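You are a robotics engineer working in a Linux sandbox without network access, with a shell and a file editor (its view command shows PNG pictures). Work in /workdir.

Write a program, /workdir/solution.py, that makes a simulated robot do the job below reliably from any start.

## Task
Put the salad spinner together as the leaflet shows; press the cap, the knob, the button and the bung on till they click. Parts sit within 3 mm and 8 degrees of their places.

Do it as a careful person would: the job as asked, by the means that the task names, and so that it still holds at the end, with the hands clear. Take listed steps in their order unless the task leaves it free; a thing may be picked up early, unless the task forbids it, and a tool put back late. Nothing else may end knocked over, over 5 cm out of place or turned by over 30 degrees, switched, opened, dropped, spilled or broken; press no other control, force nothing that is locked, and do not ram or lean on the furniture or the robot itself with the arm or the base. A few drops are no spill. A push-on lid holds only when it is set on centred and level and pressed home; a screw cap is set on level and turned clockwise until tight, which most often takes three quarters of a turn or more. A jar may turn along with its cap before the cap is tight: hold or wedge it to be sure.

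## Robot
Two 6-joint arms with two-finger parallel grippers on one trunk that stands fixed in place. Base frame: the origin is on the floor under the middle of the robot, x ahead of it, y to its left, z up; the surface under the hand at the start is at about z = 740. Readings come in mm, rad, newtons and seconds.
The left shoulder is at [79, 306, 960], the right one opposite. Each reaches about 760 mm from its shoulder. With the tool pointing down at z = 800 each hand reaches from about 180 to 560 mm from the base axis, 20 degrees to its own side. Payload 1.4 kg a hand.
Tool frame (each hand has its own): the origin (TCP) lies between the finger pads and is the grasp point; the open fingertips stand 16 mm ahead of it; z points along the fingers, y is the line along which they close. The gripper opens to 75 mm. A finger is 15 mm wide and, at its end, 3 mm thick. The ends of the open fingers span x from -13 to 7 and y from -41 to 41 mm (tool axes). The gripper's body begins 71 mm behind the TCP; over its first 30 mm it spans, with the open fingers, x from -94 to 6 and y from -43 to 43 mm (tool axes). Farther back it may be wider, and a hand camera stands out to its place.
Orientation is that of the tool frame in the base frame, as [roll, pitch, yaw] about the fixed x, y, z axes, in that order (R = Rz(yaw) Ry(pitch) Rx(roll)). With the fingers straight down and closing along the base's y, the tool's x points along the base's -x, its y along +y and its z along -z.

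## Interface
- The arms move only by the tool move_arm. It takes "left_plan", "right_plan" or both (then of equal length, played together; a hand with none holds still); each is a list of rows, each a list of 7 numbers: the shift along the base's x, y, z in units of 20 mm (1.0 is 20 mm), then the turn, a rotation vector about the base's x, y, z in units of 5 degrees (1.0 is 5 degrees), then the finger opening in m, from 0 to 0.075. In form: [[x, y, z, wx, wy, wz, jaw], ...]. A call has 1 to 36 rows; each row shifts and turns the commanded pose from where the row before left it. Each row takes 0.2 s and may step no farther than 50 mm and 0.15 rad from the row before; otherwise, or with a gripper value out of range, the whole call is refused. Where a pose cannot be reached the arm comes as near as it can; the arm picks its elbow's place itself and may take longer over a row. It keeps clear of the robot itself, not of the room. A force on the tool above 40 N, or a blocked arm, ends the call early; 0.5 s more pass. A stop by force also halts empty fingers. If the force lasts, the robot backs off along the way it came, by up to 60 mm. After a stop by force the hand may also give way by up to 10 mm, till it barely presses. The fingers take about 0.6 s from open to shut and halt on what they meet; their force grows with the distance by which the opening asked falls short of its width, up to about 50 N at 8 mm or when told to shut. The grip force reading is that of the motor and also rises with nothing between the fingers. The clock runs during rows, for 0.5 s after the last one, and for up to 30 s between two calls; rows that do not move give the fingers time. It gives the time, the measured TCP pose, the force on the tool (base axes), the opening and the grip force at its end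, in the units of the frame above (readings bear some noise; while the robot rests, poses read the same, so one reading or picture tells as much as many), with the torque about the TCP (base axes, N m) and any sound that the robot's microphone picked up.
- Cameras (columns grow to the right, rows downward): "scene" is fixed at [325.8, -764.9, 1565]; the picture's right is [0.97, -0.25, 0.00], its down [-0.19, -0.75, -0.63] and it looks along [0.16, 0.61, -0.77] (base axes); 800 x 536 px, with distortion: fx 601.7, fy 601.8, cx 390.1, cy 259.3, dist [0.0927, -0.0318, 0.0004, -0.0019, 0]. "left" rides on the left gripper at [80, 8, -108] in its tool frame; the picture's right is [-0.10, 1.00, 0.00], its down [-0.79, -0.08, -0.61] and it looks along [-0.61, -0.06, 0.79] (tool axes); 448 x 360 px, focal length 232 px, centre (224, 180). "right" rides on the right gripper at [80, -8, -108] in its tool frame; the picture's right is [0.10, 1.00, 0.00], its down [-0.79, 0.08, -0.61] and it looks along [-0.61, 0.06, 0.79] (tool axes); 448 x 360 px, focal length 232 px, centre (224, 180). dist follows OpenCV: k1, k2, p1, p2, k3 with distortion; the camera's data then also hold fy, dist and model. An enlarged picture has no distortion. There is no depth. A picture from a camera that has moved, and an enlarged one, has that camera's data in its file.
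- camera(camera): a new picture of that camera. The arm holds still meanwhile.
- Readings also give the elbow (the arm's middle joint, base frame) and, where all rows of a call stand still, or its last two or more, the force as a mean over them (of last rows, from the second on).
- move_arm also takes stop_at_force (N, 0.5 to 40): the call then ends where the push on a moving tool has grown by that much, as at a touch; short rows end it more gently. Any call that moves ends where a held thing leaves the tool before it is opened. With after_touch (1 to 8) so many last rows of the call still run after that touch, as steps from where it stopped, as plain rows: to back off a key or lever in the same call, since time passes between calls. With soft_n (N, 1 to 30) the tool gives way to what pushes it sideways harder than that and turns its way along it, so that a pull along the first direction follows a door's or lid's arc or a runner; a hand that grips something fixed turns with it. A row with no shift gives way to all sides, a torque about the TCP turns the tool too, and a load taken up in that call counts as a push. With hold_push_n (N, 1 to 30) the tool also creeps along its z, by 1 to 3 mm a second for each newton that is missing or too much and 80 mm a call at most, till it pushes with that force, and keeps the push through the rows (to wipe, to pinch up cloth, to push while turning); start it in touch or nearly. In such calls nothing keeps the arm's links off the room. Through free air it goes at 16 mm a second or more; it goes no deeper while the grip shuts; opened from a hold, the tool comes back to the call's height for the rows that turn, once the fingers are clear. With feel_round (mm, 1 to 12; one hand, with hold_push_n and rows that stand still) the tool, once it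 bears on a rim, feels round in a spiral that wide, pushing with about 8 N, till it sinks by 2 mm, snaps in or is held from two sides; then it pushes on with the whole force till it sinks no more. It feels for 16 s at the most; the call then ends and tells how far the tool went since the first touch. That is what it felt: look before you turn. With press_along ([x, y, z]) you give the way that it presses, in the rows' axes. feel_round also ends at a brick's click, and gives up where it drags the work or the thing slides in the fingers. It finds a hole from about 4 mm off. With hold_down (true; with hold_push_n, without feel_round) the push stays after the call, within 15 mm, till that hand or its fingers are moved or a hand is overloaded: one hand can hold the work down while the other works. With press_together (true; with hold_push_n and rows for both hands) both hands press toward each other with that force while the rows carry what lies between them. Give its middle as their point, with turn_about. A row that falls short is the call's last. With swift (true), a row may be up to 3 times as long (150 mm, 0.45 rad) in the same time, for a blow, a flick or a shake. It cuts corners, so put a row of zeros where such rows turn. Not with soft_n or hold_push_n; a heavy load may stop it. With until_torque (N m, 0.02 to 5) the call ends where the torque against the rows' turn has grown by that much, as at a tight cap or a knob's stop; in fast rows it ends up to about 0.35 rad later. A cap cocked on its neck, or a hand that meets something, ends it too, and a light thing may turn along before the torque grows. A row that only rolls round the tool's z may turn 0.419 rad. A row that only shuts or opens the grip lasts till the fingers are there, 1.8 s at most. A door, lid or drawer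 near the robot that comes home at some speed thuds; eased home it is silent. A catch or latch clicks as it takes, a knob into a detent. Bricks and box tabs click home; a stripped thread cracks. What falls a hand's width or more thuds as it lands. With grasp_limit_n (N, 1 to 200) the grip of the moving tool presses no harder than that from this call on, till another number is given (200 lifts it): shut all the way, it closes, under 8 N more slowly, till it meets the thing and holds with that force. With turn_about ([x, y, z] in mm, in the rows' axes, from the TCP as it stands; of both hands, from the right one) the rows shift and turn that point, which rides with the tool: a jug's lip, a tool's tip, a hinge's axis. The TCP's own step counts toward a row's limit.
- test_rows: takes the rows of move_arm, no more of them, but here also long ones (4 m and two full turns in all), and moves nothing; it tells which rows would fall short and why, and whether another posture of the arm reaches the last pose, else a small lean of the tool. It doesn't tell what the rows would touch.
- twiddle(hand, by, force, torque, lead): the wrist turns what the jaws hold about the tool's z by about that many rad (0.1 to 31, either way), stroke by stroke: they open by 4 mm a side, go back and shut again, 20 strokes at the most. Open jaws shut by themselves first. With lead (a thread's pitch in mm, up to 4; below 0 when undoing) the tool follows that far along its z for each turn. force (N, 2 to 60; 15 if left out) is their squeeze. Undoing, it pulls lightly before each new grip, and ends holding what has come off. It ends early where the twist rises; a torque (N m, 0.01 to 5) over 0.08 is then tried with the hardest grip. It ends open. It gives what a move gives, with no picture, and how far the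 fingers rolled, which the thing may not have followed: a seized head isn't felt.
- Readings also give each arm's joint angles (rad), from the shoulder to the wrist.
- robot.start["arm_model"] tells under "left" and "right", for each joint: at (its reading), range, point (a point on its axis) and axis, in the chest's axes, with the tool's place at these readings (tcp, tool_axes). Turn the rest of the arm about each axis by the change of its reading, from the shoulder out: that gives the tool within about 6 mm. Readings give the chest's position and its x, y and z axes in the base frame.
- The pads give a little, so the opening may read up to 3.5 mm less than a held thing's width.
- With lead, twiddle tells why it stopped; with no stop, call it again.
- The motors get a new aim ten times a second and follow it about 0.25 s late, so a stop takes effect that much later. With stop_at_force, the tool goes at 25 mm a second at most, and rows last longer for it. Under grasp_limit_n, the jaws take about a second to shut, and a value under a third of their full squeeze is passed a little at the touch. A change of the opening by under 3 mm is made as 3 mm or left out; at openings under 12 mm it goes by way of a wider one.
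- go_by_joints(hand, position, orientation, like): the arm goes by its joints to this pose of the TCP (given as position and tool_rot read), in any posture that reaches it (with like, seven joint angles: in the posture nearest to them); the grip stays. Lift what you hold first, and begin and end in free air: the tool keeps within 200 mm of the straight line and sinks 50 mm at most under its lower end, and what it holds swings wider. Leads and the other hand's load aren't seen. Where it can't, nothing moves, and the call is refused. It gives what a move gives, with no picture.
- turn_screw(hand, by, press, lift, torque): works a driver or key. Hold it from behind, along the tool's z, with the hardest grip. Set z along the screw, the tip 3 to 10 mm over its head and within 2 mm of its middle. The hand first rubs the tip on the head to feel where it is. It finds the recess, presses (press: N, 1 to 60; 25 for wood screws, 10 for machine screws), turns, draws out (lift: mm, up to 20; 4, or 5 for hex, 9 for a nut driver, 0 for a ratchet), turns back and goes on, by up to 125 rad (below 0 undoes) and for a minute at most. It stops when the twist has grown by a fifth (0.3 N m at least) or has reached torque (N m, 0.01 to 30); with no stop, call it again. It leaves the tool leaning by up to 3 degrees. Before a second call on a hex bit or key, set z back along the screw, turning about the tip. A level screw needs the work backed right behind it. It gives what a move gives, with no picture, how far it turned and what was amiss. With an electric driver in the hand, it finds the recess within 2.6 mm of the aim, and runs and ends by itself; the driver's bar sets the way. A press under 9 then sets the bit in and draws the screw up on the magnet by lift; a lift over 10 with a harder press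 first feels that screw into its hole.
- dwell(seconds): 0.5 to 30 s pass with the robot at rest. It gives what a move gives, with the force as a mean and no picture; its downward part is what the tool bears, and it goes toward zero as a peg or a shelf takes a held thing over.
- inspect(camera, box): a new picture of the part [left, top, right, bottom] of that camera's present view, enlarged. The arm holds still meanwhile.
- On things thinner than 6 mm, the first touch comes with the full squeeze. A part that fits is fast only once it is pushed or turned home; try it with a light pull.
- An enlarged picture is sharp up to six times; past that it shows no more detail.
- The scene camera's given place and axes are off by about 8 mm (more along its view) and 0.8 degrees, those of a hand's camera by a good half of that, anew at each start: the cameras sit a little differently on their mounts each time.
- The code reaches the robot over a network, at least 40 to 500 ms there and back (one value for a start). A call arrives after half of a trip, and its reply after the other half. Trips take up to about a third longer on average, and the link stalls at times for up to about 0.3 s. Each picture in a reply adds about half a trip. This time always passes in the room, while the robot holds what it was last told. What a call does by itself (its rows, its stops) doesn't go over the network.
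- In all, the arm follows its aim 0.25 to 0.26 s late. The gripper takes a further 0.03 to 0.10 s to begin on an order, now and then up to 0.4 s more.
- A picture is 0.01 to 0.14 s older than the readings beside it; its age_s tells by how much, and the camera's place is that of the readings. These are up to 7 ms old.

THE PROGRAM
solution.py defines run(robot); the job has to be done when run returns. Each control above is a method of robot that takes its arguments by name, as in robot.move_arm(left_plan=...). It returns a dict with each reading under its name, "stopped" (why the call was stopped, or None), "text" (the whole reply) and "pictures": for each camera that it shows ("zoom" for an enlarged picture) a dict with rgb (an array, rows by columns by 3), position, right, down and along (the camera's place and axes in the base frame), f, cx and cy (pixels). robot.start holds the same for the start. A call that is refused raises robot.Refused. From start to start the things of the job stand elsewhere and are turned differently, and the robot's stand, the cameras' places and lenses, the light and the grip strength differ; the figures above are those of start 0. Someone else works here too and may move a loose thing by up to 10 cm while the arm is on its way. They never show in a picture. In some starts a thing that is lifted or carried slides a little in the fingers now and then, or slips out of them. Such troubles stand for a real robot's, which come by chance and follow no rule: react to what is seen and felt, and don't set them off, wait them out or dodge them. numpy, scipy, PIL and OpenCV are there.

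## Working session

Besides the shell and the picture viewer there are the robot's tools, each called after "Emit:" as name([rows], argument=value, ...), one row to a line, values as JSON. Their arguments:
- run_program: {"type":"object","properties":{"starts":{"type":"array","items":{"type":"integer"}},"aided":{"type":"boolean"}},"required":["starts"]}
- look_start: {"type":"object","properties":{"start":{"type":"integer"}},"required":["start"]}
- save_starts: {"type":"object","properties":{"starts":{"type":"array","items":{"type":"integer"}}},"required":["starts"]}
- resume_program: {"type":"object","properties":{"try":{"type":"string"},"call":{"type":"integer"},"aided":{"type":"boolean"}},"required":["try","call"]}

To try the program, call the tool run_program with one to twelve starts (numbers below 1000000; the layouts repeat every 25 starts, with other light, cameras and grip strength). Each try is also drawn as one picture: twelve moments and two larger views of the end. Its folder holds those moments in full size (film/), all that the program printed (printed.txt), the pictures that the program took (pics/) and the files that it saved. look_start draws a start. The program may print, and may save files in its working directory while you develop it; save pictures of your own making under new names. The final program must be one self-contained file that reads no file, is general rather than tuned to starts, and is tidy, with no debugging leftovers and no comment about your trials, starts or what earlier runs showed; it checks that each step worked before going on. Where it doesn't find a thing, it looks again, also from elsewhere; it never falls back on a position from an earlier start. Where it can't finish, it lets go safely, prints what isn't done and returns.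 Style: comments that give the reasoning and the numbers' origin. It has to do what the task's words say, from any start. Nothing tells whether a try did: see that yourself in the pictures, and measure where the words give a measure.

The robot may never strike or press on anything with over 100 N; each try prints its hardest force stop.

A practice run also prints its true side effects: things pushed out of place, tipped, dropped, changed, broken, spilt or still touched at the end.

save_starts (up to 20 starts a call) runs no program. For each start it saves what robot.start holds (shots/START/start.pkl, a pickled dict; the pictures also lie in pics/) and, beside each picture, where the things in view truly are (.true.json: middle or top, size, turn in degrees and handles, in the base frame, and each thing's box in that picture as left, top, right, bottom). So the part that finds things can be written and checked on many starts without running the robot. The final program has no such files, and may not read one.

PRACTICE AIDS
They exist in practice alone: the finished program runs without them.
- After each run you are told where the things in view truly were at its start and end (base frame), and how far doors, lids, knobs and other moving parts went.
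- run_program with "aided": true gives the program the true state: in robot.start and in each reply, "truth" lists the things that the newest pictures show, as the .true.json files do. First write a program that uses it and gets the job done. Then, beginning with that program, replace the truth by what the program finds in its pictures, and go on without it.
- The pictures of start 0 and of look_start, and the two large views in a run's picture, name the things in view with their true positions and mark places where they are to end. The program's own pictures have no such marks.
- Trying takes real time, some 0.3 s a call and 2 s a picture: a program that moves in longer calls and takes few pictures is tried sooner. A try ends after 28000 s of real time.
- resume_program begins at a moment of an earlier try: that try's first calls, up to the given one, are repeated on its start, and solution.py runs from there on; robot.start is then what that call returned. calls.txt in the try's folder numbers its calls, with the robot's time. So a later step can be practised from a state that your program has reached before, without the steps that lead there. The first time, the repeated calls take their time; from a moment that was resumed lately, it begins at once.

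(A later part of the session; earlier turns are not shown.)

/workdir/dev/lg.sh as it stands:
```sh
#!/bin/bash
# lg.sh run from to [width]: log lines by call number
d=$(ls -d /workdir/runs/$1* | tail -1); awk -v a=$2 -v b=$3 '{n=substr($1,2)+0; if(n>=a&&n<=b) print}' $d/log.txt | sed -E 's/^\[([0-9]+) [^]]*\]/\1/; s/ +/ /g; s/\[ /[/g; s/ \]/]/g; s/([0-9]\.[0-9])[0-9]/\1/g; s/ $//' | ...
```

Emit:
run_program(starts=[127,130,132,134,137,138], aided=true)

```text
start 127: the program ran to its end; ended at 1854 s after 1406 calls; force stops 0; side effects: none; picture: runs/032_start127/film.png
truly, at the start (base frame, mm): spinner bowl middle [408.0, -10.0, 790.0], turned -90.0 degrees; spinner basket middle [561.0, 340.0, 787.0], turned -28.0 degrees; drive plate middle [313.0, 210.0, 785.0], turned -93.0 degrees; spinner lid middle [470.0, -333.0, 761.0], turned -90.0 degrees; small gear middle [556.0, -153.0, 757.0], turned 175.0 degrees; planet gear middle [473.0, -178.0, 757.0], turned -90.0 degrees; planet gear middle [397.0, -182.0, 757.0], turned -167.0 degrees; planet gear middle [255.0, -156.0, 757.0], turned -92.0 degrees; crank wheel middle [287.0, -393.0, 768.0], turned -69.0 degrees; spacer collar middle [328.0, -244.0, 752.0], turned -99.0 degrees; brake plunger middle [484.0, 135.0, 759.0], turned -175.0 degrees; centre cap middle [283.0, -224.0, 755.0], turned 143.0 degrees; crank knob middle [530.0, 51.0, 751.0], turned 105.0 degrees; brake button middle [292.0, 431.0, 757.0], turned -109.0 degrees; bung middle [253.0, 359.0, 759.0], turned -158.0 degrees; gear board middle [408.0, -288.0, 744.0], turned -90.0 degrees
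truly, at the end (base frame, mm): spinner bowl middle [407.0, -10.0, 790.0], turned -89.0 degrees; spinner lid middle [409.0, -10.0, 846.0], turned -52.0 degrees; crank wheel middle [409.0, -9.0, 864.0], turned -137.0 degrees; spacer collar middle [409.0, -10.0, 885.0], turned -101.0 degrees; centre cap middle [408.0, -9.0, 898.0], turned -176.0 degrees; crank knob middle [384.0, -33.0, 894.0], turned 100.0 degrees; brake button middle [364.0, 48.0, 861.0], turned 102.0 degrees; bung middle [454.0, -67.0, 858.0], turned -10.0 degrees; checked napkin middle [337.0, -571.0, 765.0], its own corners [[318.0, -631.0, 741.0], [420.0, -559.0, 742.0], [396.0, -631.0, 787.0], [245.0, -585.0, 741.0]], 17% lying open
Fitting the plate: the plate has not come to rest in its place.
Fitting the lid: the lid or its place is not to be seen.
Fitting the lid: the lid has to be gripped anew.
Fitting the lid: the lid has to be gripped anew.
Fitting the lid: the lid has to be gripped anew.
Fitting the lid: the lid does not go onto its place.
Fitting the sun: the sun or its place is not to be seen.
Fitting the sun: the sun or its place is not to be seen.
Fitting the sun: the sun has not come to rest in its place.
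Fitting the planet: the planet is not where it was.
The salad spinner is put together.

start 130: the program ran to its end; ended at 1598 s after 1090 calls; force stops 0; side effects: none; picture: runs/032_start130/film.png
truly, at the start (base frame, mm): spinner bowl middle [508.0, 40.0, 790.0], turned -90.0 degrees; spinner basket middle [586.0, 380.0, 787.0], turned -90.0 degrees; drive plate middle [430.0, 256.0, 785.0], turned -90.0 degrees; spinner lid middle [570.0, -283.0, 761.0], turned -90.0 degrees; small gear middle [590.0, -105.0, 757.0], turned 144.0 degrees; planet gear middle [576.0, -156.0, 757.0], turned 9.0 degrees; planet gear middle [473.0, -107.0, 757.0], turned 131.0 degrees; planet gear middle [359.0, -138.0, 757.0], turned -57.0 degrees; crank wheel middle [405.0, -365.0, 768.0], turned -84.0 degrees; spacer collar middle [433.0, -208.0, 752.0], turned -90.0 degrees; brake plunger middle [582.0, 196.0, 759.0], turned 34.0 degrees; centre cap middle [378.0, -198.0, 755.0], turned -90.0 degrees; crank knob middle [641.0, 70.0, 751.0], turned 35.0 degrees; brake button middle [371.0, 479.0, 756.0], turned 126.0 degrees; bung middle [454.0, 429.0, 759.0], turned -147.0 degrees; gear board middle [508.0, -238.0, 744.0], turned -90.0 degrees
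truly, at the end (base frame, mm): spinner bowl middle [412.0, 33.0, 790.0], turned -92.0 degrees; spinner lid middle [412.0, 34.0, 846.0], turned -88.0 degrees; crank wheel middle [413.0, 33.0, 864.0], turned -138.0 degrees; spacer collar middle [412.0, 33.0, 885.0], turned -46.0 degrees; centre cap middle [412.0, 34.0, 898.0], turned -56.0 degrees; crank knob middle [388.0, 11.0, 894.0], turned 65.0 degrees; brake button middle [410.0, 107.0, 861.0], turned 18.0 degrees; bung middle [414.0, -39.0, 858.0], turned 155.0 degrees; checked napkin middle [437.0, -521.0, 765.0], its own corners [[418.0, -581.0, 741.0], [520.0, -509.0, 742.0], [496.0, -581.0, 787.0], [345.0, -535.0, 741.0]], 17% lying open
The salad spinner is put together.

start 132: the program ran to its end; ended at 964 s after 854 calls; force stops 0; side effects: none; picture: runs/032_start132/film.png
truly, at the start (base frame, mm): spinner bowl middle [520.0, 39.0, 790.0], turned -88.0 degrees; spinner basket middle [634.0, 405.0, 787.0], turned 38.0 degrees; drive plate middle [392.0, 240.0, 785.0], turned -87.0 degrees; spinner lid middle [570.0, -283.0, 761.0], turned -90.0 degrees; small gear middle [637.0, -100.0, 757.0], turned 159.0 degrees; planet gear middle [573.0, -128.0, 757.0], turned -90.0 degrees; planet gear middle [496.0, -99.0, 757.0], turned 11.0 degrees; planet gear middle [375.0, -98.0, 757.0], turned 111.0 degrees; crank wheel middle [384.0, -292.0, 768.0], turned 93.0 degrees; spacer collar middle [433.0, -208.0, 752.0], turned -90.0 degrees; brake plunger middle [572.0, 156.0, 751.0], turned -50.0 degrees; centre cap middle [418.0, -399.0, 752.0], turned -49.0 degrees; crank knob middle [653.0, 80.0, 751.0], turned -103.0 degrees; brake button middle [404.0, 476.0,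 757.0], turned -76.0 degrees; bung middle [452.0, 403.0, 759.0], turned -180.0 degrees; gear board middle [508.0, -238.0, 744.0], turned -90.0 degrees
truly, at the end (base frame, mm): spinner bowl middle [415.0, 44.0, 790.0], turned -88.0 degrees; spinner lid middle [416.0, 45.0, 846.0], turned -81.0 degrees; crank wheel middle [417.0, 45.0, 864.0], turned -55.0 degrees; spacer collar middle [416.0, 45.0, 885.0], turned -35.0 degrees; centre cap middle [416.0, 45.0, 898.0], turned 76.0 degrees; crank knob middle [436.0, 17.0, 894.0], turned -81.0 degrees; brake button middle [405.0, 117.0, 861.0], turned 173.0 degrees; bung middle [427.0, -27.0, 858.0], turned 138.0 degrees; checked napkin middle [437.0, -520.0, 764.0], its own corners [[418.0, -581.0, 741.0], [520.0, -510.0, 742.0], [496.0, -580.0, 788.0], [342.0, -532.0, 741.0]], 17% lying open
Fitting the plate: the plate slipped out of the fingers.
Not seen to be in place: knob.

start 134: the program ran to its end; ended at 1054 s after 903 calls; force stops 0; side effects: none; picture: runs/032_start134/film.png
truly, at the start (base frame, mm): spinner bowl middle [528.0, 45.0, 790.0], turned -86.0 degrees; spinner basket middle [630.0, 380.0, 787.0], turned 81.0 degrees; drive plate middle [430.0, 256.0, 785.0], turned -90.0 degrees; spinner lid middle [570.0, -283.0, 761.0], turned -90.0 degrees; small gear middle [628.0, -103.0, 757.0], turned 72.0 degrees; planet gear middle [643.0, -151.0, 757.0], turned -163.0 degrees; planet gear middle [455.0, -82.0, 756.0], turned 116.0 degrees; planet gear middle [329.0, -185.0, 754.0], turned 152.0 degrees; crank wheel middle [366.0, -322.0, 768.0], turned 106.0 degrees; spacer collar middle [430.0, -175.0, 752.0], turned 149.0 degrees; brake plunger middle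 [592.0, 190.0, 759.0], turned -100.0 degrees; centre cap middle [378.0, -198.0, 755.0], turned -90.0 degrees; crank knob middle [654.0, 179.0, 759.0], turned -152.0 degrees; brake button middle [381.0, 466.0, 759.0], turned 63.0 degrees; bung middle [461.0, 438.0, 759.0], turned -26.0 degrees; basket board middle [508.0, 318.0, 744.0], turned -90.0 degrees
truly, at the end (base frame, mm): spinner bowl middle [425.0, 62.0, 790.0], turned -92.0 degrees; spinner lid middle [425.0, 63.0, 846.0], turned -89.0 degrees; crank wheel middle [426.0, 63.0, 864.0], turned -133.0 degrees; spacer collar middle [426.0, 63.0, 885.0], turned 174.0 degrees; centre cap middle [426.0, 63.0, 898.0], turned -65.0 degrees; crank knob middle [403.0, 38.0, 894.0], turned -79.0 degrees; brake button middle [424.0, 136.0, 861.0], turned -36.0 degrees; bung middle [427.0, -10.0, 858.0], turned -62.0 degrees; checked napkin middle [437.0, -521.0, 765.0], its own corners [[418.0, -581.0, 741.0], [520.0, -510.0, 742.0], [496.0, -581.0, 787.0], [344.0, -535.0, 741.0]], 17% lying open
Fitting the lid: the lid slipped out of the fingers.
The salad spinner is put together.

start 137: the program ran to its end; ended at 1015 s after 891 calls; force stops 0; side effects: none; picture: runs/032_start137/film.png
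truly, at the start (base frame, mm): spinner bowl middle [528.0, -111.0, 790.0], turned -171.0 degrees; spinner basket middle [593.0, 248.0, 787.0], turned 61.0 degrees; drive plate middle [380.0, 106.0, 785.0], turned -90.0 degrees; spinner lid middle [520.0, -433.0, 761.0], turned -90.0 degrees; small gear middle [595.0, -308.0, 757.0], turned -48.0 degrees; planet gear middle [543.0, -263.0, 757.0], turned -123.0 degrees; planet gear middle [294.0, -242.0, 757.0], turned -68.0 degrees; planet gear middle [367.0, -282.0, 757.0], turned -12.0 degrees; crank wheel middle [320.0, -465.0, 768.0], turned -122.0 degrees; spacer collar middle [383.0, -358.0, 752.0], turned -90.0 degrees; brake plunger middle [514.0, 21.0, 759.0], turned 154.0 degrees; centre cap middle [320.0, -337.0, 755.0], turned -155.0 degrees; crank knob middle [607.0, 54.0, 759.0], turned 178.0 degrees; brake button middle [433.0, 327.0, 757.0], turned -120.0 degrees; bung middle [310.0, 292.0, 759.0], turned 136.0 degrees; gear board middle [458.0, -388.0, 744.0], turned -90.0 degrees
truly, at the end (base frame, mm): spinner bowl middle [466.0, -121.0, 790.0], turned -167.0 degrees; spinner lid middle [466.0, -121.0, 846.0], turned -89.0 degrees; crank wheel middle [466.0, -121.0, 864.0], turned -142.0 degrees; spacer collar middle [466.0, -121.0, 885.0], turned -41.0 degrees; brake plunger middle [465.0, -48.0, 855.0], turned 168.0 degrees; centre cap middle [466.0, -121.0, 898.0], turned -76.0 degrees; crank knob middle [439.0, -141.0, 894.0], turned 171.0 degrees; brake button middle [465.0, -48.0, 861.0], turned 155.0 degrees; bung middle [467.0, -194.0, 858.0], turned 81.0 degrees; checked napkin middle [387.0, -671.0, 765.0], its own corners [[368.0, -731.0, 741.0], [470.0, -660.0, 742.0], [446.0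, -731.0, 787.0], [294.0, -685.0, 741.0]], 17% lying open
The salad spinner is put together.

start 138: the program ran to its end; ended at 1144 s after 967 calls; force stops 0; side effects: none; picture: runs/032_start138/film.png
truly, at the start (base frame, mm): spinner bowl middle [508.0, 20.0, 790.0], turned -91.0 degrees; spinner basket middle [586.0, 381.0, 787.0], turned -91.0 degrees; drive plate middle [429.0, 258.0, 785.0], turned -91.0 degrees; spinner lid middle [570.0, -283.0, 761.0], turned -90.0 degrees; small gear middle [673.0, -135.0, 757.0], turned 165.0 degrees; planet gear middle [573.0, -128.0, 757.0], turned -90.0 degrees; planet gear middle [333.0, -160.0, 755.0], turned 169.0 degrees; planet gear middle [443.0, -128.0, 757.0], turned -90.0 degrees; crank wheel middle [371.0, -307.0, 768.0], turned -159.0 degrees; spacer collar middle [429.0, -168.0, 752.0], turned -13.0 degrees; brake plunger middle [649.0, 65.0, 751.0], turned 160.0 degrees; centre cap middle [378.0, -198.0, 755.0], turned -90.0 degrees; crank knob middle [649.0, 122.0, 751.0], turned 103.0 degrees; brake button middle [384.0, 470.0, 759.0], turned 26.0 degrees; bung middle [464.0, 480.0, 754.0], turned -46.0 degrees; gear board middle [508.0, -238.0, 744.0], turned -90.0 degrees
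truly, at the end (base frame, mm): spinner bowl middle [413.0, 17.0, 790.0], turned -98.0 degrees; spinner lid middle [414.0, 18.0, 846.0], turned -90.0 degrees; crank wheel middle [413.0, 18.0, 864.0], turned -140.0 degrees; spacer collar middle [414.0, 18.0, 885.0], turned 10.0 degrees; centre cap middle [414.0, 18.0, 898.0], turned -34.0 degrees; crank knob middle [387.0, -3.0, 894.0], turned -135.0 degrees; brake button middle [414.0, 91.0, 861.0], turned -63.0 degrees; bung middle [413.0, -55.0, 858.0], turned -114.0 degrees; checked napkin middle [437.0, -521.0, 765.0], its own corners [[418.0, -581.0, 741.0], [520.0, -510.0, 742.0], [496.0, -581.0, 787.0], [344.0, -535.0, 741.0]], 17% lying open
Fitting the cap: the cap or its place is not to be seen.
The salad spinner is put together.
```

```bash
cd /workdir; for s in 127 132 130; do echo "#### $s"; dev/lg.sh 032_start$s 0 2000 150 | grep -E "=====|TROUBLE|hindr|WORK|ENTRY|CAUGHT|SHOVE|EXAMINE|MET|END|stopped" ; done
```

```text
#### 127
55 hindrance [395.9 -10.2 740.1] 38.68358288994666 [371.9 25.4 740.] 36.7770559580044
55 ===== basket left from [548. 341. 785.] t0 lean 10>10 w 18 drop 0.0 cost 0.6/0.6
98 ===== plate right from [300. 209. 785.] t0 lean 30>30 w 12 drop 0.0 cost 0.3/0.3
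151 TROUBLE the plate has not come to rest in its place
152 ===== plate right from [396. -11. 862.] t0 lean 25>26 w 12 drop 0.0 cost 0.2/0.2
197 ENTRY FAILED
221 ===== lid right from [457. -334. 761.] t0 lean 35>35 w 5 drop 0.0 cost 3.4/3.4
280 TROUBLE the lid or its place is not to be seen
291 ===== lid right from [457. -335. 762.] t0 lean 25>25 w 5 drop 0.0 cost 2.6/2.6
308 TROUBLE the lid has to be gripped anew
317 ===== lid right from [459. -335. 762.] t0 lean 10>10 w 5 drop 0.0 cost 2.1/2.1
375 TROUBLE the lid has to be gripped anew
386 ===== lid right from [460. -337. 762.] t0 lean 25>25 w 5 drop 0.0 cost 4.8/4.8
403 TROUBLE the lid has to be gripped anew
412 ===== lid right from [463. -337. 762.] t0 lean 35>35 w 5 drop 0.0 cost 4.7/4.7
483 TROUBLE the lid does not go onto its place
494 ===== lid right from [464. -337. 762.] t0 lean 10>10 w 5 drop 0.0 cost 4.6/4.6
583 ===== sun right from [543. -153. 758.] t0 lean 25>30 w 18.8 drop 2.0 cost 1.0/1.0
618 TROUBLE the sun or its place is not to be seen
638 EXAMINE sun t0:2.7 t0:2.8 t180:2.1
640 ===== sun right from [545. -151. 757.] t0 lean 25>32 w 18.8 drop 2.0 cost 1.1/1.1
674 TROUBLE the sun or its place is not to be seen
694 EXAMINE sun t0:5.4 t0:5.4 t1:5.4 t180:3.8 t179:3.6
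696 ===== sun right from [547. -152. 757.] t0 lean 25>32 w 18.8 drop 2.0 cost 1.2/1.2
741 CAUGHT
749 CAUGHT
768 TROUBLE the sun has not come to rest in its place
779 EXAMINE sun t36:2.7 t25:2.2 t155:1.6
781 ===== sun left from [390. -8. 903.] t36 lean 56>21 w 18.8 drop 2.0 cost 1.1/1.1
834 ===== planet left from [242. -157. 758.] t0 lean 40>40 w 14 drop 1.0 cost 3.0/3.0
877 ===== planet left from [384. -183. 757.] t0 lean 35>35 w 14 drop 1.0 cost 1.1/1.1
918 ===== planet right from [460. -178. 757.] t0 lean 40>40 w 14 drop 1.0 cost 1.0/1.0
925 TROUBLE the planet is not where it was
936 EXAMINE planet t0:7.6 t0:7.6 t0:7.6 t0:7.6 t180:5.6 t180:5.7 t180:5.6
938 ===== planet right from [433. -251. 758.] t0 lean 35>35 w 14 drop 1.0 cost 1.1/1.1
978 ===== wheel right from [275. -395. 769.] t0 lean 15>14 w 24 drop 1.0 cost 1.7/1.7
1029 ===== collar right from [315. -245. 753.] t0 lean 10>10 w 22 drop 2.0 cost 1.8/1.8
1078 ===== cap left from [270. -225. 756.] t0 lean 25>25 w 24 drop 0.0 cost 1.1/1.1
1143 EXAMINE knob t84:5.4 t84:5.5 t84:5.4 t96:1.9 t96:2.0
1145 ===== knob REST [376.4 363.4 759.4] t90 left from [516. 51. 750.] t84 lean 37>30 w 22.8 drop 0.0 cost 4.8/12.7
1168 ===== knob left from [387. 385. 759.] t84 lean 35>50 w 22.8 drop 0.0 cost 1.5/1.5
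1225 ===== plunger left from [470. 135. 760.] t0 lean 20>20 w 12 drop 5.0 cost 1.8/1.8
1285 EXAMINE button t28:8.4 t27:8.4 t22:8.6 t28:8.4 t153:6.8 t158:6.7 t152:6.8
1287 ===== button left from [278. 430. 757.] t24 lean 2>25 w 30 drop 0.0 cost 0.5/0.5
1337 ===== bung left from [239. 358. 759.] t0 lean 40>40 w 12.6 drop 0.0 cost 5.6/5.6
1404 END wheel True [0.3 0.4 0.1]
1404 END cap True [0.0 0.0 0.0]
1404 END knob True [0.5 -0.1 0.2]
1404 END button True [0.0 -0.1 0.1]
1404 END bung True [0.0 -0.0 0.1]
1404 END lid tilt 0.463607253690995 [0.9 -2. 0.4]
#### 132
56 hindrance [514.7 35.0 740.2] 50.23125787995736 [404.3 41.4 740.] 34.7770747976778
78 ===== basket left from [631. 401. 787.] t0 lean 30>30 w 18 drop 0.0 cost 2.4/2.4
119 ===== plate left from [387. 238. 785.] t0 lean 20>20 w 12 drop 0.0 cost 0.2/0.2
133 move l 17 [20.9 -200.1 84.0] -> [396.1 227.6 951.] F [-0.2 0.2 -0.8] w 0.0 37.4 stopped in row 7 (left hand): the held thing left the tool heard: 
133 TROUBLE the plate slipped out of the fingers
135 ===== plate left from [406. 234. 785.] t0 lean 20>20 w 12 drop 0.0 cost 0.3/0.3
178 ===== lid right from [562. -287. 761.] t0 lean 25>25 w 5 drop 0.0 cost 0.4/0.4
196 WORK MOVED?
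249 ===== sun right from [629. -104. 760.] t0 lean 35>35 w 18.8 drop 2.0 cost 1.0/1.0
303 ===== planet left from [368. -101. 759.] t0 lean 0>0 w 14 drop 1.0 cost 2.4/2.4
343 ===== planet right from [489. -103. 758.] t0 lean 10>10 w 14 drop 1.0 cost 1.2/1.2
386 ===== planet right from [566. -132. 757.] t0 lean 40>40 w 14 drop 1.0 cost 0.6/0.6
428 ===== wheel right from [376. -295. 769.] t0 lean 20>20 w 24 drop 1.0 cost 1.0/1.0
477 ===== collar right from [425. -211. 753.] t0 lean 20>20 w 22 drop 2.0 cost 1.6/1.6
535 EXAMINE cap t24:5.8 t23:5.8 t24:5.8 t157:4.8 t156:4.8
537 ===== cap right from [409. -402. 751.] t23 lean 5>20 w 24 drop 0.0 cost 0.8/0.8
595 EXAMINE knob t84:2.7 t83:2.7 t97:1.2
597 ===== knob left from [646. 76. 751.] t84 lean 37>59 w 22.8 drop 0.0 cost 4.8/4.8
671 ===== plunger left from [566. 152. 752.] t0 lean 20>20 w 12 drop 5.0 cost 1.9/1.9
738 EXAMINE button t26:8.5 t26:8.5 t26:8.5 t26:8.5 t154:7.2 t154:7.2 t154:7.2
740 ===== button left from [400. 473. 759.] t26 lean 16>20 w 30 drop 0.0 cost 0.5/0.5
791 ===== bung left from [448. 400. 760.] t0 lean 15>15 w 12.6 drop 0.0 cost 1.2/1.2
852 END wheel True [0.2 0.1 0.4]
852 END cap True [0.1 -0.0 0.0]
852 END knob False [0. -0. 0.]
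852 END button True [0.0 -0.1 0.3]
852 END bung True [0.0 -0.0 0.3]
852 END lid tilt 0.3419153011186504 [0.9 -1.3 0.5]
#### 130
108 hindrance [508.4 40.8 740.1] 31.45522222854694 [412.5 31.1 740.] 25.3145004354515
129 ===== basket left from [583. 382. 787.] t0 lean 15>15 w 18 drop 0.0 cost 0.7/0.7
169 ===== plate left from [428. 257. 785.] t0 lean 20>20 w 12 drop 0.0 cost 0.2/0.2
210 ===== lid right from [573. -282. 761.] t0 lean 25>25 w 5 drop 0.0 cost 0.5/0.5
270 ENTRY FAILED
326 CAUGHT
341 ===== sun right from [590. -104. 758.] t0 lean 30>30 w 18.8 drop 2.0 cost 0.9/0.9
392 ===== planet right from [576. -155. 757.] t0 lean 20>20 w 14 drop 1.0 cost 2.5/2.5
435 ===== planet right from [473. -107. 757.] t0 lean 40>40 w 14 drop 1.0 cost 1.6/1.6
477 ENTRY FAILED
514 ===== planet right from [359. -138. 757.] t0 lean 35>35 w 14 drop 1.0 cost 0.8/0.8
557 ===== wheel right from [407. -365. 769.] t0 lean 25>25 w 24 drop 1.0 cost 1.2/1.2
607 ===== collar right from [434. -208. 752.] t0 lean 20>20 w 22 drop 2.0 cost 1.6/1.6
653 ===== cap right from [379. -198. 756.] t0 lean 20>20 w 24 drop 0.0 cost 0.9/0.9
702 ENTRY FAILED
743 EXAMINE knob t84:8.1 t83:8.1 t83:8.1 t83:8.1 t97:3.4 t97:3.4 t97:3.6
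745 SHOVE knob [640.1 71.6 750.9] left [-36.0 74.8 0.] [0.5 -0.3 -0.7] [-0.3 0.7 -0.6] -6.87584008882038
772 EXAMINE knob t83:7.8 t83:7.8 t83:7.8 t83:7.8 t97:3.6 t97:3.6 t97:3.2
774 SHOVE knob [613.2 127.6 750.8] left [-91.8 -6.8 0.] [0.4 -0.4 -0.7] [-0.8 -0.0 -0.4] -1.989337705871724
801 EXAMINE knob t83:7.6 t83:7.5 t84:7.6 t83:7.5 t97:3.8 t96:3.5 t97:3.7
803 ===== knob REST [377.5 398.6 759.4] t90 left from [549. 97. 751.] t83 lean 27>20 w 22.8 drop 0.0 cost 2.7/10.9
825 ===== knob left from [370. 377. 759.] t82 lean 32>49 w 22.8 drop 0.0 cost 1.7/1.7
912 ===== plunger left from [580. 197. 760.] t0 lean 20>20 w 12 drop 5.0 cost 1.9/1.9
977 EXAMINE button t21:7.3 t21:6.4 t37:7.1 t21:7.4 t159:5.7 t143:5.8 t159:6.2
979 ===== button left from [368. 480. 756.] t20 lean 16>25 w 30 drop 0.0 cost 0.4/0.4
1030 ===== bung left from [451. 430. 760.] t0 lean 15>15 w 12.6 drop 0.0 cost 1.3/1.3
1088 END wheel True [0.3 0.2 0.1]
1088 END cap True [0.1 -0.1 0.0]
1088 END knob True [0.5 0.2 0.1]
1088 END button True [0.0 -0.0 0.0]
1088 END bung True [0.0 -0.0 0.1]
1088 END lid tilt 0.157289949041975 [1.3 0.2 0.3]
```

```bash
cd /workdir && dev/lg.sh 032_start127 0 56 190 | grep -v "clue" | head -120
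```

```text
2 move l 17 [-212.6 161.4 22.6] -> [81.8 559.7 1004.3] F [0.4 2.6 2.4] w 75.0 0.1
4 move r 17 [-227.2 -314.5 19.5] -> [80.2 -559.4 1004.1] F [0.2 -3. 1.4] w 75.0 0.0
6 fit scene px1.8 lid m0.8 n1316 s0.0 ok d [0. -0. -0.] [0. -0. 0.]
7 fit scene px2.1 bowl m0.7 n747 s0.0 ok d [-0.2 0.0 0.3] [0.0 0.0 0.]
8 fit scene px2.3 plate m0.8 n465 s0.0 ok d [-0.0 -0.0 0.0] [-0. 0. 0.]
9 fit scene px2.2 basket m0.9 n831 s0.0 ok d [0.0 0.0 -0.0] [0. -0. -0.]
10 fit scene px3.0 wheel m0.8 n551 s0.0 ok d [-0.0 0.0 0.0] [0.0 0. -0.]
12 move l 22 [198.3 -410.0 -25.7] -> [280.2 150.5 978.5] F [2.4 -1. 0.7] w 75.0 0.1
14 fit left px1.8 fingers m0.9 n112 s3.0 ok d [-7.3 -0.8 -2.0] [-0.0 0.2 -0.2]
14 fit left px4.0 fingers m0.8 n190 s1.7 ok d [-0.0 -0.0 -0.4] [0.0 0.1 -0.0]
15 fit left px0.6 bowl m0.7 n206 s3.1 ok d [21.6 13.2 9.8] [-0.5 -1.3 -0.5]
15 fit left px0.3 lid m0.5 n18 s0.1 ok d [2.3 0.6 0.3] [-0.0 0.0 0.4]
15 fit left px0.8 plate m0.9 n118 s8.6 ok d [4.4 -2.1 -3.0] [0.5 -0.2 1.1]
15 fit left px0.3 wheel m0.7 n70 s9.5 ok d [1.4 -1.3 -9.8] [0.4 -0.5 0.1]
15 fit left px0.5 basket m0.8 n77 s1.6 ok d [0.5 -0.3 -2.8] [0.0 0.2 0.0]
17 move l 10 [-30.3 -74.7 -56.6] -> [249.3 76.7 922.3] F [1.2 -2.2 0.5] w 40.0 0.0
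19 fit left px1.8 fingers m0.9 n112 s0.4 ok d [0.0 -0.0 0.1] [-0.0 0.0 0.0]
19 fit left px4.0 fingers m0.8 n241 s0.2 ok d [-0.0 -0.0 0.0] [-0.0 0.0 -0.0]
20 fit left px0.7 bowl m0.7 n219 s3.0 ok d [1.4 -3.5 1.1] [-0.5 -0.5 2.2]
20 fit left px0.4 basket m0.9 n84 s0.1 ok d [0.0 -0.0 0.3] [0.1 -0.0 0.0]
20 fit left px0.8 plate m0.8 n178 s1.7 ok d [-0.5 0.8 0.2] [0.0 -0.0 0.0]
22 move l 16 [80.8 113.4 30.8] -> [333.2 189.4 953.5] F [-2.5 0.3 -0.5] w 75.0 0.1
23 fit left px0.6 bowl m0.7 n179 s2.2 LOOSEALL(m0.6 s5) d [-4.6 -0.6 0.2] [-0.7 0.6 0.8]
23 fit left px0.3 lid m0.5 n282 s6.4 ok d [1.1 1.9 -6.5] [0.4 0.1 0.0]
23 fit left px0.3 wheel m0.8 n84 s2.9 ok d [0.0 -0.7 3.4] [-0.3 0.3 0.1]
23 fit left px0.9 plate m0.8 n111 s2.6 ok d [1.0 -1.7 -2.1] [-0. 0.1 -0.3]
24 fit left px0.6 bowl m0.7 n180 s0.5 ok d [-0.2 0.3 0.4] [-0.4 -0.0 -0.9]
24 fit left px0.3 lid m0.5 n281 s0.5 ok d [0.1 -0.1 -1.0] [-0.1 -0.0 -0.0]
24 fit left px0.3 wheel m0.8 n85 s0.1 ok d [-0.0 -0.0 0.3] [-0.1 -0.0 0.0]
24 fit left px0.9 plate m0.8 n109 s0.4 ok d [0. -0.2 -0.5] [0.0 0.1 0.0]
26 move l 28 [-248.6 382.2 55.4] -> [83.7 569.1 1008.8] F [0.3 -0.6 0.5] w 55.0 0.2
28 move r 17 [204. 206.6 -48.8] -> [285. -353.3 955.8] F [2. -1. 1.3] w 75.0 0.0
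30 fit right px1.7 fingers m0.9 n110 s3.5 ok d [-7.9 -0. 1.8] [-0.1 0.2 -0.0]
30 fit right px4.2 fingers m0.8 n190 s3.9 ok d [-0.0 0.0 -0.6] [-0.0 0.3 -0.1]
31 fit right px0.6 lid m0.6 n443 s1.1 ok d [-0.2 -1.3 -6.5] [-0.4 1.5 0.1]
31 fit right px0.8 wheel m0.7 n147 s0.8 ok d [0.0 0.4 1.6] [-0.7 0.2 0.0]
33 move r 11 [18.9 77.8 -48.8] -> [302.6 -275.5 907.4] F [-0.4 -0.1 3.] w 40.0 0.1
35 fit right px1.8 fingers m0.8 n114 s0.6 ok d [0.0 0.0 0.1] [-0.0 0.1 -0.1]
35 fit right px4.0 fingers m0.8 n241 s0.4 ok d [-0.0 0.1 0.0] [0.0 0.1 -0.1]
36 fit right px0.7 lid m0.6 n447 s0.8 ok d [-1.2 -0.3 -0.9] [-0.3 0.4 0.0]
36 fit right px0.8 wheel m0.7 n152 s1.2 ok d [0.1 -0.5 1.2] [-0.3 0.2 0.1]
38 move r 17 [-11.2 -140.7 21.1] -> [292.2 -418.5 928.6] F [0.1 1. 1.2] w 75.0 0.0
39 fit right px0.6 lid m0.6 n461 s1.1 ok d [0.8 1.5 0.9] [0.2 -0.0 0.0]
39 fit right px0.9 wheel m0.7 n164 s1.4 ok d [-0.1 1.0 0.5] [0.1 0.0 -0.0]
39 fit right px0.4 bowl m0.7 n71 s1.2 LOOSEALL(m0.6 s0) d [0.1 1.8 -0.2] [0.8 -0.1 0.5]
39 fit right basket not visible
39 fit right px0.3 plate m0.5 n16 s0.1 ok d [0.1 0.1 0.4] [0.0 0.0 -0.0]
40 fit right px0.6 lid m0.6 n461 s0.4 ok d [0.6 -0.7 0.6] [-0.0 -0.1 0.0]
40 fit right px0.9 wheel m0.7 n162 s0.2 ok d [-0.4 -0.0 0.4] [0.0 -0.0 0.0]
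40 fit right px0.4 bowl m0.8 n71 s1.0 LOOSEALL(m0.6 s0) d [0.3 2.2 -1.0] [0.6 -0.0 0.3]
40 fit right basket not visible
40 fit right px0.3 plate m0.6 n17 s0.1 ok d [1.1 0.0 0.2] [0.0 -0.0 -0.1]
42 move r 23 [-205.5 -134.2 76.6] -> [88.8 -550.3 1004.9] F [0.8 -2.4 1.1] w 55.0 0.1
42 board 0.3447183924397144 [380. 268. 748.]
42 board 0.4525417538139764 [394. -290. 748.]
43 fit scene px0.5 board m0.7 n141 s6.2 ok d [7.0 0.8 -3.2] [-0.5 -0.0 0.6]
43 fit scene px0.5 board m0.8 n153 s7.8 ok d [5.0 1.9 -4.1] [0.5 0.3 0.5]
43 fit scene px0.5 bowl m0.7 n230 s2.5 ok d [2.0 -2.6 0.0] [-0.0 -0.1 -0.0]
43 fit scene px0.5 basket m0.8 n206 s0.0 ok d [-0.1 -0.1 0.1] [-0.0 -0.0 -0.3]
43 fit scene px0.5 plate m0.8 n136 s0.1 ok d [0.1 0.1 -0.0] [-0.0 0.0 -0.0]
43 fit scene px0.5 lid m0.7 n447 s0.0 ok d [0.0 -0.0 0.0] [-0. 0.0 0.]
43 fit scene px0.5 wheel m0.7 n116 s0.0 ok d [0.0 -0.0 0.0] [0.0 0.0 0.0]
44 fit scene px0.5 bowl m0.7 n257 s0.1 ok d [-0.1 -0.2 -0.0] [0.0 -0.1 0.4]
44 fit scene px0.5 plate m0.8 n137 s0.0 ok d [0.1 0.1 -0.0] [-0.0 0.0 -0.1]
44 fit scene px0.5 basket m0.8 n206 s0.0 ok d [-0.0 -0.0 0.1] [-0.0 -0.0 -0.4]
44 fit scene px0.5 lid m0.7 n447 s0.0 ok d [0.0 -0.0 -0.0] [0. 0.0 0.]
44 fit scene px0.5 wheel m0.7 n116 s0.0 ok d [0.0 -0.0 0.0] [0.0 0.0 0.0]
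45 fit scene px3.0 knob m0.8 n143 s0.1 ok d [2.1 0.4 -6.5] [0.6 0.2 0.5]
46 fit scene px3.0 button m0.9 n137 s0.0 ok d [-0.1 -0.3 0.8] [-0.0 0.0 -0.0]
47 fit scene px3.1 planet m0.8 n92 s0.0 ok d [0.6 -0.2 -2.0] [0.0 0.0 0.]
48 fit scene px3.2 planet m0.8 n102 s0.0 ok d [-0.0 0.0 0.1] [-0.0 -0.0 0.]
49 fit scene px3.3 planet m0.8 n105 s0.0 ok d [-0.0 0.0 0.4] [-0.0 0. -0.]
50 fit scene px3.1 bung m0.8 n201 s0.0 ok d [0.0 0.0 -0.2] [-0.0 0.0 0.]
51 fit scene px3.1 sun m0.9 n133 s0.0 ok d [-1.3 0.3 3.2] [0. 0.0 -0.]
52 fit scene px3.2 collar m0.9 n142 s0.0 ok d [-0.2 0.2 1.0] [0.0 0.1 -0.]
54 fit scene px3.2 cap m0.9 n107 s0.0 ok d [-0.4 0.5 3.0] [0.1 0.1 -0.]
55 fit scene px3.1 plunger m0.9 n99 s0.0 ok d [-0.1 -0.0 0.4] [0.0 -0.0 0.]
55 spent {'test_rows': (10, 4), 'move_arm': (10, 31), 'camera': (15, 13), 'inspect': (20, 24)} cpu 23
55 FOUND bowl[396. -10. 790.]t0 basket[548. 341. 785.]t0 plate[300. 209. 785.]t0 lid[458. -334. 761.]t0 sun[544. -153. 758.]t0 planet[243. -157. 758.]t0 planet[385. -183. 758.]t0 planet[461.
55 hindrance [395.9 -10.2 740.1] 38.68358288994666 [371.9 25.4 740.] 36.7770559580044
55 ===== basket left from [548. 341. 785.] t0 lean 10>10 w 18 drop 0.0 cost 0.6/0.6
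```

```bash
cd /workdir && dev/lg.sh 032_start127 98 152 170
```

```text
98 fit left px1.5 bowl m0.9 n282 s6.7 ok d [0.2 -1.5 1.8] [-0.2 0.0 -0.3]
98 fit left px1.5 basket m0.9 n467 s1.8 ok d [0.6 0.3 0.3] [-0.1 0.0 0.1]
98 fit scene px2.5 bowl m0.8 n381 s1.3 ok d [-0.3 0.6 -0.0] [-0.0 0.0 0.0]
98 fit scene px2.5 basket m0.9 n475 s0.7 ok d [-0.1 0.2 0.0] [0.0 0.1 1.5]
98 seen at [0.3 0.3 0.4] slant 0.2 doubt 0.2
98 spent {'test_rows': (12, 6), 'move_arm': (36, 77), 'camera': (22, 18), 'inspect': (28, 31)} cpu 28
98 truth [([409.0, -9.0, 791.0], 0, [752.0, 830.0])] [([408.0, -10.0, 790.0], 0, [740.0, 840.0])]
98 ===== plate right from [300. 209. 785.] t0 lean 30>30 w 12 drop 0.0 cost 0.3/0.3
100 move l 28 [-313.7 579.7 125.3] -> [90.7 569.1 1009.9] F [0. 1.9 1.3] w 26.0 0.1
102 move r 34 [224.5 753.1 -163.6] -> [314.4 198.9 841.1] F [-0.8 0.7 1.2] w 30.0 0.0
105 fit right px1.4 plate m0.8 n178 s6.2 ok d [3.1 3.4 8.9] [1.1 0.0 10.0]
105 fit scene px2.6 plate m0.8 n127 s0.6 ok d [-0.2 0.0 0.1] [0.0 -0.0 -0.0]
106 move r 4 [4.2 2.5 -23.3] -> [317.2 202. 819.6] F [-0.8 -0.2 1.3] w 30.0 0.1
107 fit right px1.6 plate m0.8 n210 s2.6 ok d [-0.9 0.7 -0.1] [0.1 0.4 -1.7]
108 move r 3 [-0.0 0.0 -9.9] -> [317.5 201. 809.] F [-3.7 -5. 0.] w 30.0 0.0
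109 move r 2 [0.4 1.6 -2.5] -> [317.7 203.8 806.1] F [0.1 0.1 1.5] w 30.0 0.1
110 move r 3 [-0.9 -3.3 0.3] -> [318.9 204.5 807.6] F [-1.3 -2.1 0.3] w 30.0 0.1
110 at grasp, off [-1.0 -1.0 -0.3 -0.2 0.1 -0.0]
111 move r 2 [0. 0. 0.] -> [318.4 204.7 807.6] F [-1.4 -3.1 1.6] w 10.8 57.0
112 move r 6 [2.9 -0.6 24.9] -> [318.9 201.8 824.4] F [0.6 -0.4 -2.4] w 10.8 57.2
113 fit right px1.6 plate m0.8 n187 s0.3 ok d [-0.1 -0.8 -0.4] [-0.1 0.0 -0.]
113 in hand [2.1 0.0 -0.2 0. 0.1 -0.]
115 move r 18 [93.5 -213.4 88.0] -> [409. -13.1 919.1] F [-0.3 -0.1 0.4] w 10.8 56.6
116 fit right basket not visible
116 fit right px1.1 bowl m0.9 n20 s2.2 ok d [0.0 1.4 -1.0] [0.0 0. -0.0]
117 fit right px1.6 plate m0.7 n187 s0.1 ok d [0.0 -0.0 0.3] [0.0 -0.1 -0.]
118 move r 3 [-0.1 0.0 2.4] -> [410.4 -13.9 919.4] F [1.8 1.7 -0.1] w 10.8 57.0
118 steer 37.5 at [0.8 0.1 37.3] slant 0.8 doubt 1.9
120 fit right basket not visible
120 fit right px1.7 plate m0.7 n187 s0.0 ok d [-0. -0.0 -0.0] [0.0 -0.0 0.]
120 fit scene px2.4 basket m0.8 n197 s0.7 ok d [0.1 0.2 0.0] [-0.1 0.3 -0.0]
120 fit scene px2.6 plate m0.8 n147 s0.6 ok d [-0.4 1.1 0.] [0.0 -0.0 0.0]
120 seen at [0.1 1.5 37.6] slant 1.2 doubt 0.6
121 move r 9 [1.1 -0.5 -21.5] -> [411.3 -15. 899.1] F [-1.9 -1. 1.1] w 10.8 56.7
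121 steer 17.6 at [0.1 -0.9 16.7] slant 0.1 doubt 0.7
122 move r 4 [-1.0 1.9 -8.] -> [411.4 -13.7 891.7] F [0.1 0.2 0.4] w 10.8 57.0
122 steer 9.3 at [0.7 0.0 9.4] slant 0.3 doubt 0.7
124 fit right basket not visible
124 fit right px1.7 plate m0.7 n186 s0.1 ok d [-0.0 -0.0 -0.] [0.0 0.0 0.0]
124 fit scene px2.4 basket m0.8 n96 s0.4 ok d [0.1 -0.0 0.0] [-0.1 0.0 -0.2]
124 fit scene px2.6 plate m0.9 n145 s0.2 ok d [0.0 -0.0 0.0] [0.0 -0.1 0.0]
124 seen at [0.9 0.6 9.9] slant 0.5 doubt 0.4
126 move l 25 [291.9 -438.3 -74.8] -> [379.1 132.5 933.9] F [-0.4 -0.5 0.8] w 75.0 0.0
127 fit left px0.4 lid m0.6 n116 s0.3 ok d [1.1 0.3 -0.4] [0.0 0.0 0.0]
127 fit left px0.8 basket m0.8 n77 s13.1 LOOSEALL(m0.3 s2) d [-4.0 4.4 8.1] [0.3 1.2 -1.5]
127 fit left px0.8 bowl m0.9 n148 s20.7 LOOSEALL(m0.3 s12) d [2.2 -4.5 -11.3] [-0.3 0.3 0.3]
127 fit left px0.4 wheel m0.9 n15 s1.3 ok d [1.2 -1.5 3.2] [-0.4 0.1 0.1]
130 fit right basket not visible
130 fit right px1.7 plate m0.7 n187 s0.1 ok d [0. 0.0 0.] [0.0 -0.0 0.]
130 fit scene px2.4 basket m0.6 n21 s0.1 ok d [0.3 -0.4 0.0] [0.0 -0. 0.0]
130 fit scene px2.6 plate m0.9 n145 s0.2 ok d [0.1 0.0 -0.0] [0.0 -0.0 0.]
130 fit left px1.3 basket m0.7 n47 s8.2 ok d [-0.1 0.7 -1.9] [-0.8 -0.8 -4.6]
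130 fit left px1.4 plate m0.8 n317 s1.1 ok d [0.4 -0.0 0.1] [-0.3 0.2 -0.0]
130 seen at [0.1 0.2 8.5] slant 0.3 doubt 0.6
131 move r 2 [0.0 -0.0 -1.4] -> [411.5 -13.7 890.5] F [0.9 -0.5 0.2] w 10.8 56.8
131 steer 7.5 at [0.1 0.1 7.3] slant 0.2 doubt 0.6
134 fit right basket not visible
134 fit right px1.7 plate m0.7 n187 s0.0 ok d [-0.0 -0.0 -0.0] [0.0 0.0 0.0]
134 fit scene px2.4 basket m0.7 n90 s1.8 ok d [0.0 0.6 0.0] [0.1 -0.3 0.1]
134 fit scene px2.6 plate m0.9 n143 s0.1 ok d [0. -0.0 -0.] [0.0 -0.0 -0.]
134 fit left px1.3 basket m0.8 n53 s7.0 LOOSEALL(m0.6 s0) d [-1.1 -1.9 6.6] [-0.2 0.5 -0.6]
134 fit left px1.4 plate m0.7 n237 s11.7 ok d [-0.0 0.9 -4.4] [-0.1 -0.1 -0.1]
134 fit right basket not visible
134 fit right px1.7 plate m0.7 n187 s0.0 ok d [-0.0 -0.0 -0.0] [0.0 0.0 0.0]
134 fit scene px2.4 basket m0.6 n20 s0.8 ok d [-0.2 0.8 0.2] [0.0 0.0 0.1]
134 fit scene px2.6 plate m0.9 n143 s0.1 ok d [0.0 -0.0 0.0] [0.0 -0.0 -0.]
134 fit left basket not visible
134 fit left px1.4 plate m0.8 n277 s0.3 ok d [0.0 0.0 -0.2] [-0.1 -0.0 -0.0]
134 seen at [0.5 2.2 3.5] slant 1.3 doubt 0.8
135 move r 4 [-1.1 -6.5 5.4] -> [412.4 -17.1 892.2] F [-0.2 1. -1.7] w 10.8 57.4
135 steer 7.0 at [-0.1 -0.8 4.7] slant 0.4 doubt 0.9
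136 move r 2 [0.4 0.8 2.4] -> [413.2 -16.1 895.9] F [-0.6 0.1 -2.7] w 10.8 57.1
136 steer 7.0 at [0.8 0.0 8.4] slant 0.3 doubt 0.9
137 move r 3 [2.3 2.3 -1.3] -> [412.6 -16.9 893.4] F [1.2 0.7 -0.4] w 10.8 56.9
137 steer 6.5 at [0.1 -0.5 5.9] slant 0.3 doubt 0.9
138 move r 3 [-0.4 0.2 -4.5] -> [412.2 -15.7 890.3] F [-2. -1.7 -1.5] w 10.8 57.0
138 steer 4.0 at [0.4 0.1 2.8] slant 0.2 doubt 0.9
139 move r 2 [-0.0 0.1 -2.5] -> [411.9 -15.2 888.7] F [1. 0.9 0.6] w 10.8 57.2
139 steer 0.9 at [0.1 0.4 1.2] slant 0.2 doubt 0.9
140 move r 2 [-0.1 -0.4 -0.9] -> [411.7 -16.4 887.6] F [0.7 1.7 -0.3] w 10.8 57.1
140 steer 0.3 at [-0.5 -0.2 0.1] slant 0.3 doubt 0.9
141 move r 2 [0. 0. 0.] -> [412.4 -16.7 887.3] F [-0.2 -0.9 0.6] w 19.8 0.1
142 move r 6 [-1.6 -3.8 36.7] -> [413.9 -15.8 922.3] F [-0.1 0.8 -1.1] w 19.8 0.0
145 fit right basket not visible
145 fit right px1.4 plate m0.8 n178 s8.5 ok d [-1.6 0.9 -4.1] [-0.2 -1.2 -5.5]
145 fit scene px2.4 basket m0.4 n204 s2.8 BAD d [0.0 0.8 0.4] [0.3 -0.4 -8.7]
145 fit scene px2.5 plate m0.9 n167 s0.4 ok d [0.3 -0.1 -0.1] [-0.0 0.1 0.6]
145 fit left basket not visible
145 fit left px1.5 plate m0.8 n125 s8.5 ok d [0.5 0.1 -2.2] [-0.0 0.0 -0.7]
145 seen at [-0.0 0.1 -4.4] slant 0.8 doubt 0.3
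148 fit right basket not visible
148 fit right px1.4 plate m0.8 n157 s1.8 ok d [-0.3 0.0 -4.1] [-0.2 -1. -0.2]
148 fit scene px2.4 basket m0.5 n204 s3.2 BAD d [0.1 0.3 0.0] [0.0 -0.5 -13.0]
148 fit scene px2.5 plate m0.9 n167 s0.3 ok d [0.2 0.0 -0.1] [-0.0 0.1 0.5]
148 fit left px1.3 basket m0.7 n28 s2.8 ok d [0. 0.1 -0.9] [-0.1 -0.4 -15.3]
148 fit left px1.4 plate m0.8 n195 s1.1 ok d [0.2 -0.0 -0.5] [-0.0 0.1 0.2]
148 seen at [0.2 0.0 -3.6] slant 0.6 doubt 0.3
151 fit right basket not visible
151 fit right px1.4 plate m0.8 n180 s0.5 LOOSEALL(m0.4 s1) d [0.1 -0.0 -3.5] [-0.2 -0.5 0.1]
151 fit scene px2.4 basket m0.9 n22 s0.2 ok d [-0.7 0.2 -0.0] [-0.0 -0.1 -0.1]
151 fit scene px2.5 plate m0.9 n130 s1.1 ok d [0.6 -0.1 -0.9] [-0.2 0.4 0.7]
151 fit left px1.3 basket m0.5 n72 s3.9 ok d [-0.8 1.9 -1.3] [1.1 0.5 2.2]
151 fit left px1.4 plate m0.8 n212 s0.5 ok d [-0.0 -0.1 -0.1] [0.1 -0.2 -0.9]
151 fit right px1.1 basket m0.6 n101 s5.8 ok d [1.4 -0.1 1.2] [-0.2 -1. 2.2]
151 fit right px1.4 plate m0.7 n124 s0.4 ok d [0.0 -0.0 -0.2] [-0.0 0.0 -0.9]
151 fit scene px2.4 basket m0.4 n183 s0.9 BAD d [0.2 0.1 -0.0] [0.3 -0.1 0.7]
151 fit scene px2.5 plate m0.9 n102 s0.2 ok d [-0.0 0.1 0.1] [0.1 -0.0 0.1]
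151 fit left px1.3 basket m0.4 n113 s1.5 BAD d [0.1 0.7 -0.5] [0.0 0.1 -0.3]
151 fit left px1.4 plate m0.8 n210 s0.2 ok d [0.0 -0.1 0.0] [0.0 -0.2 0.8]
151 seen at [1.1 -0.9 -3.2] slant 1.2 doubt 0.3
151 TROUBLE the plate has not come to rest in its place
152 move r 6 [-0.5 1.5 29.5] -> [413.3 -15.8 952.1] F [1.2 -0.1 -1.8] w 19.8 0.1
152 ===== plate right from [396. -11. 862.] t0 lean 25>26 w 12 drop 0.0 cost 0.2/0.2
```

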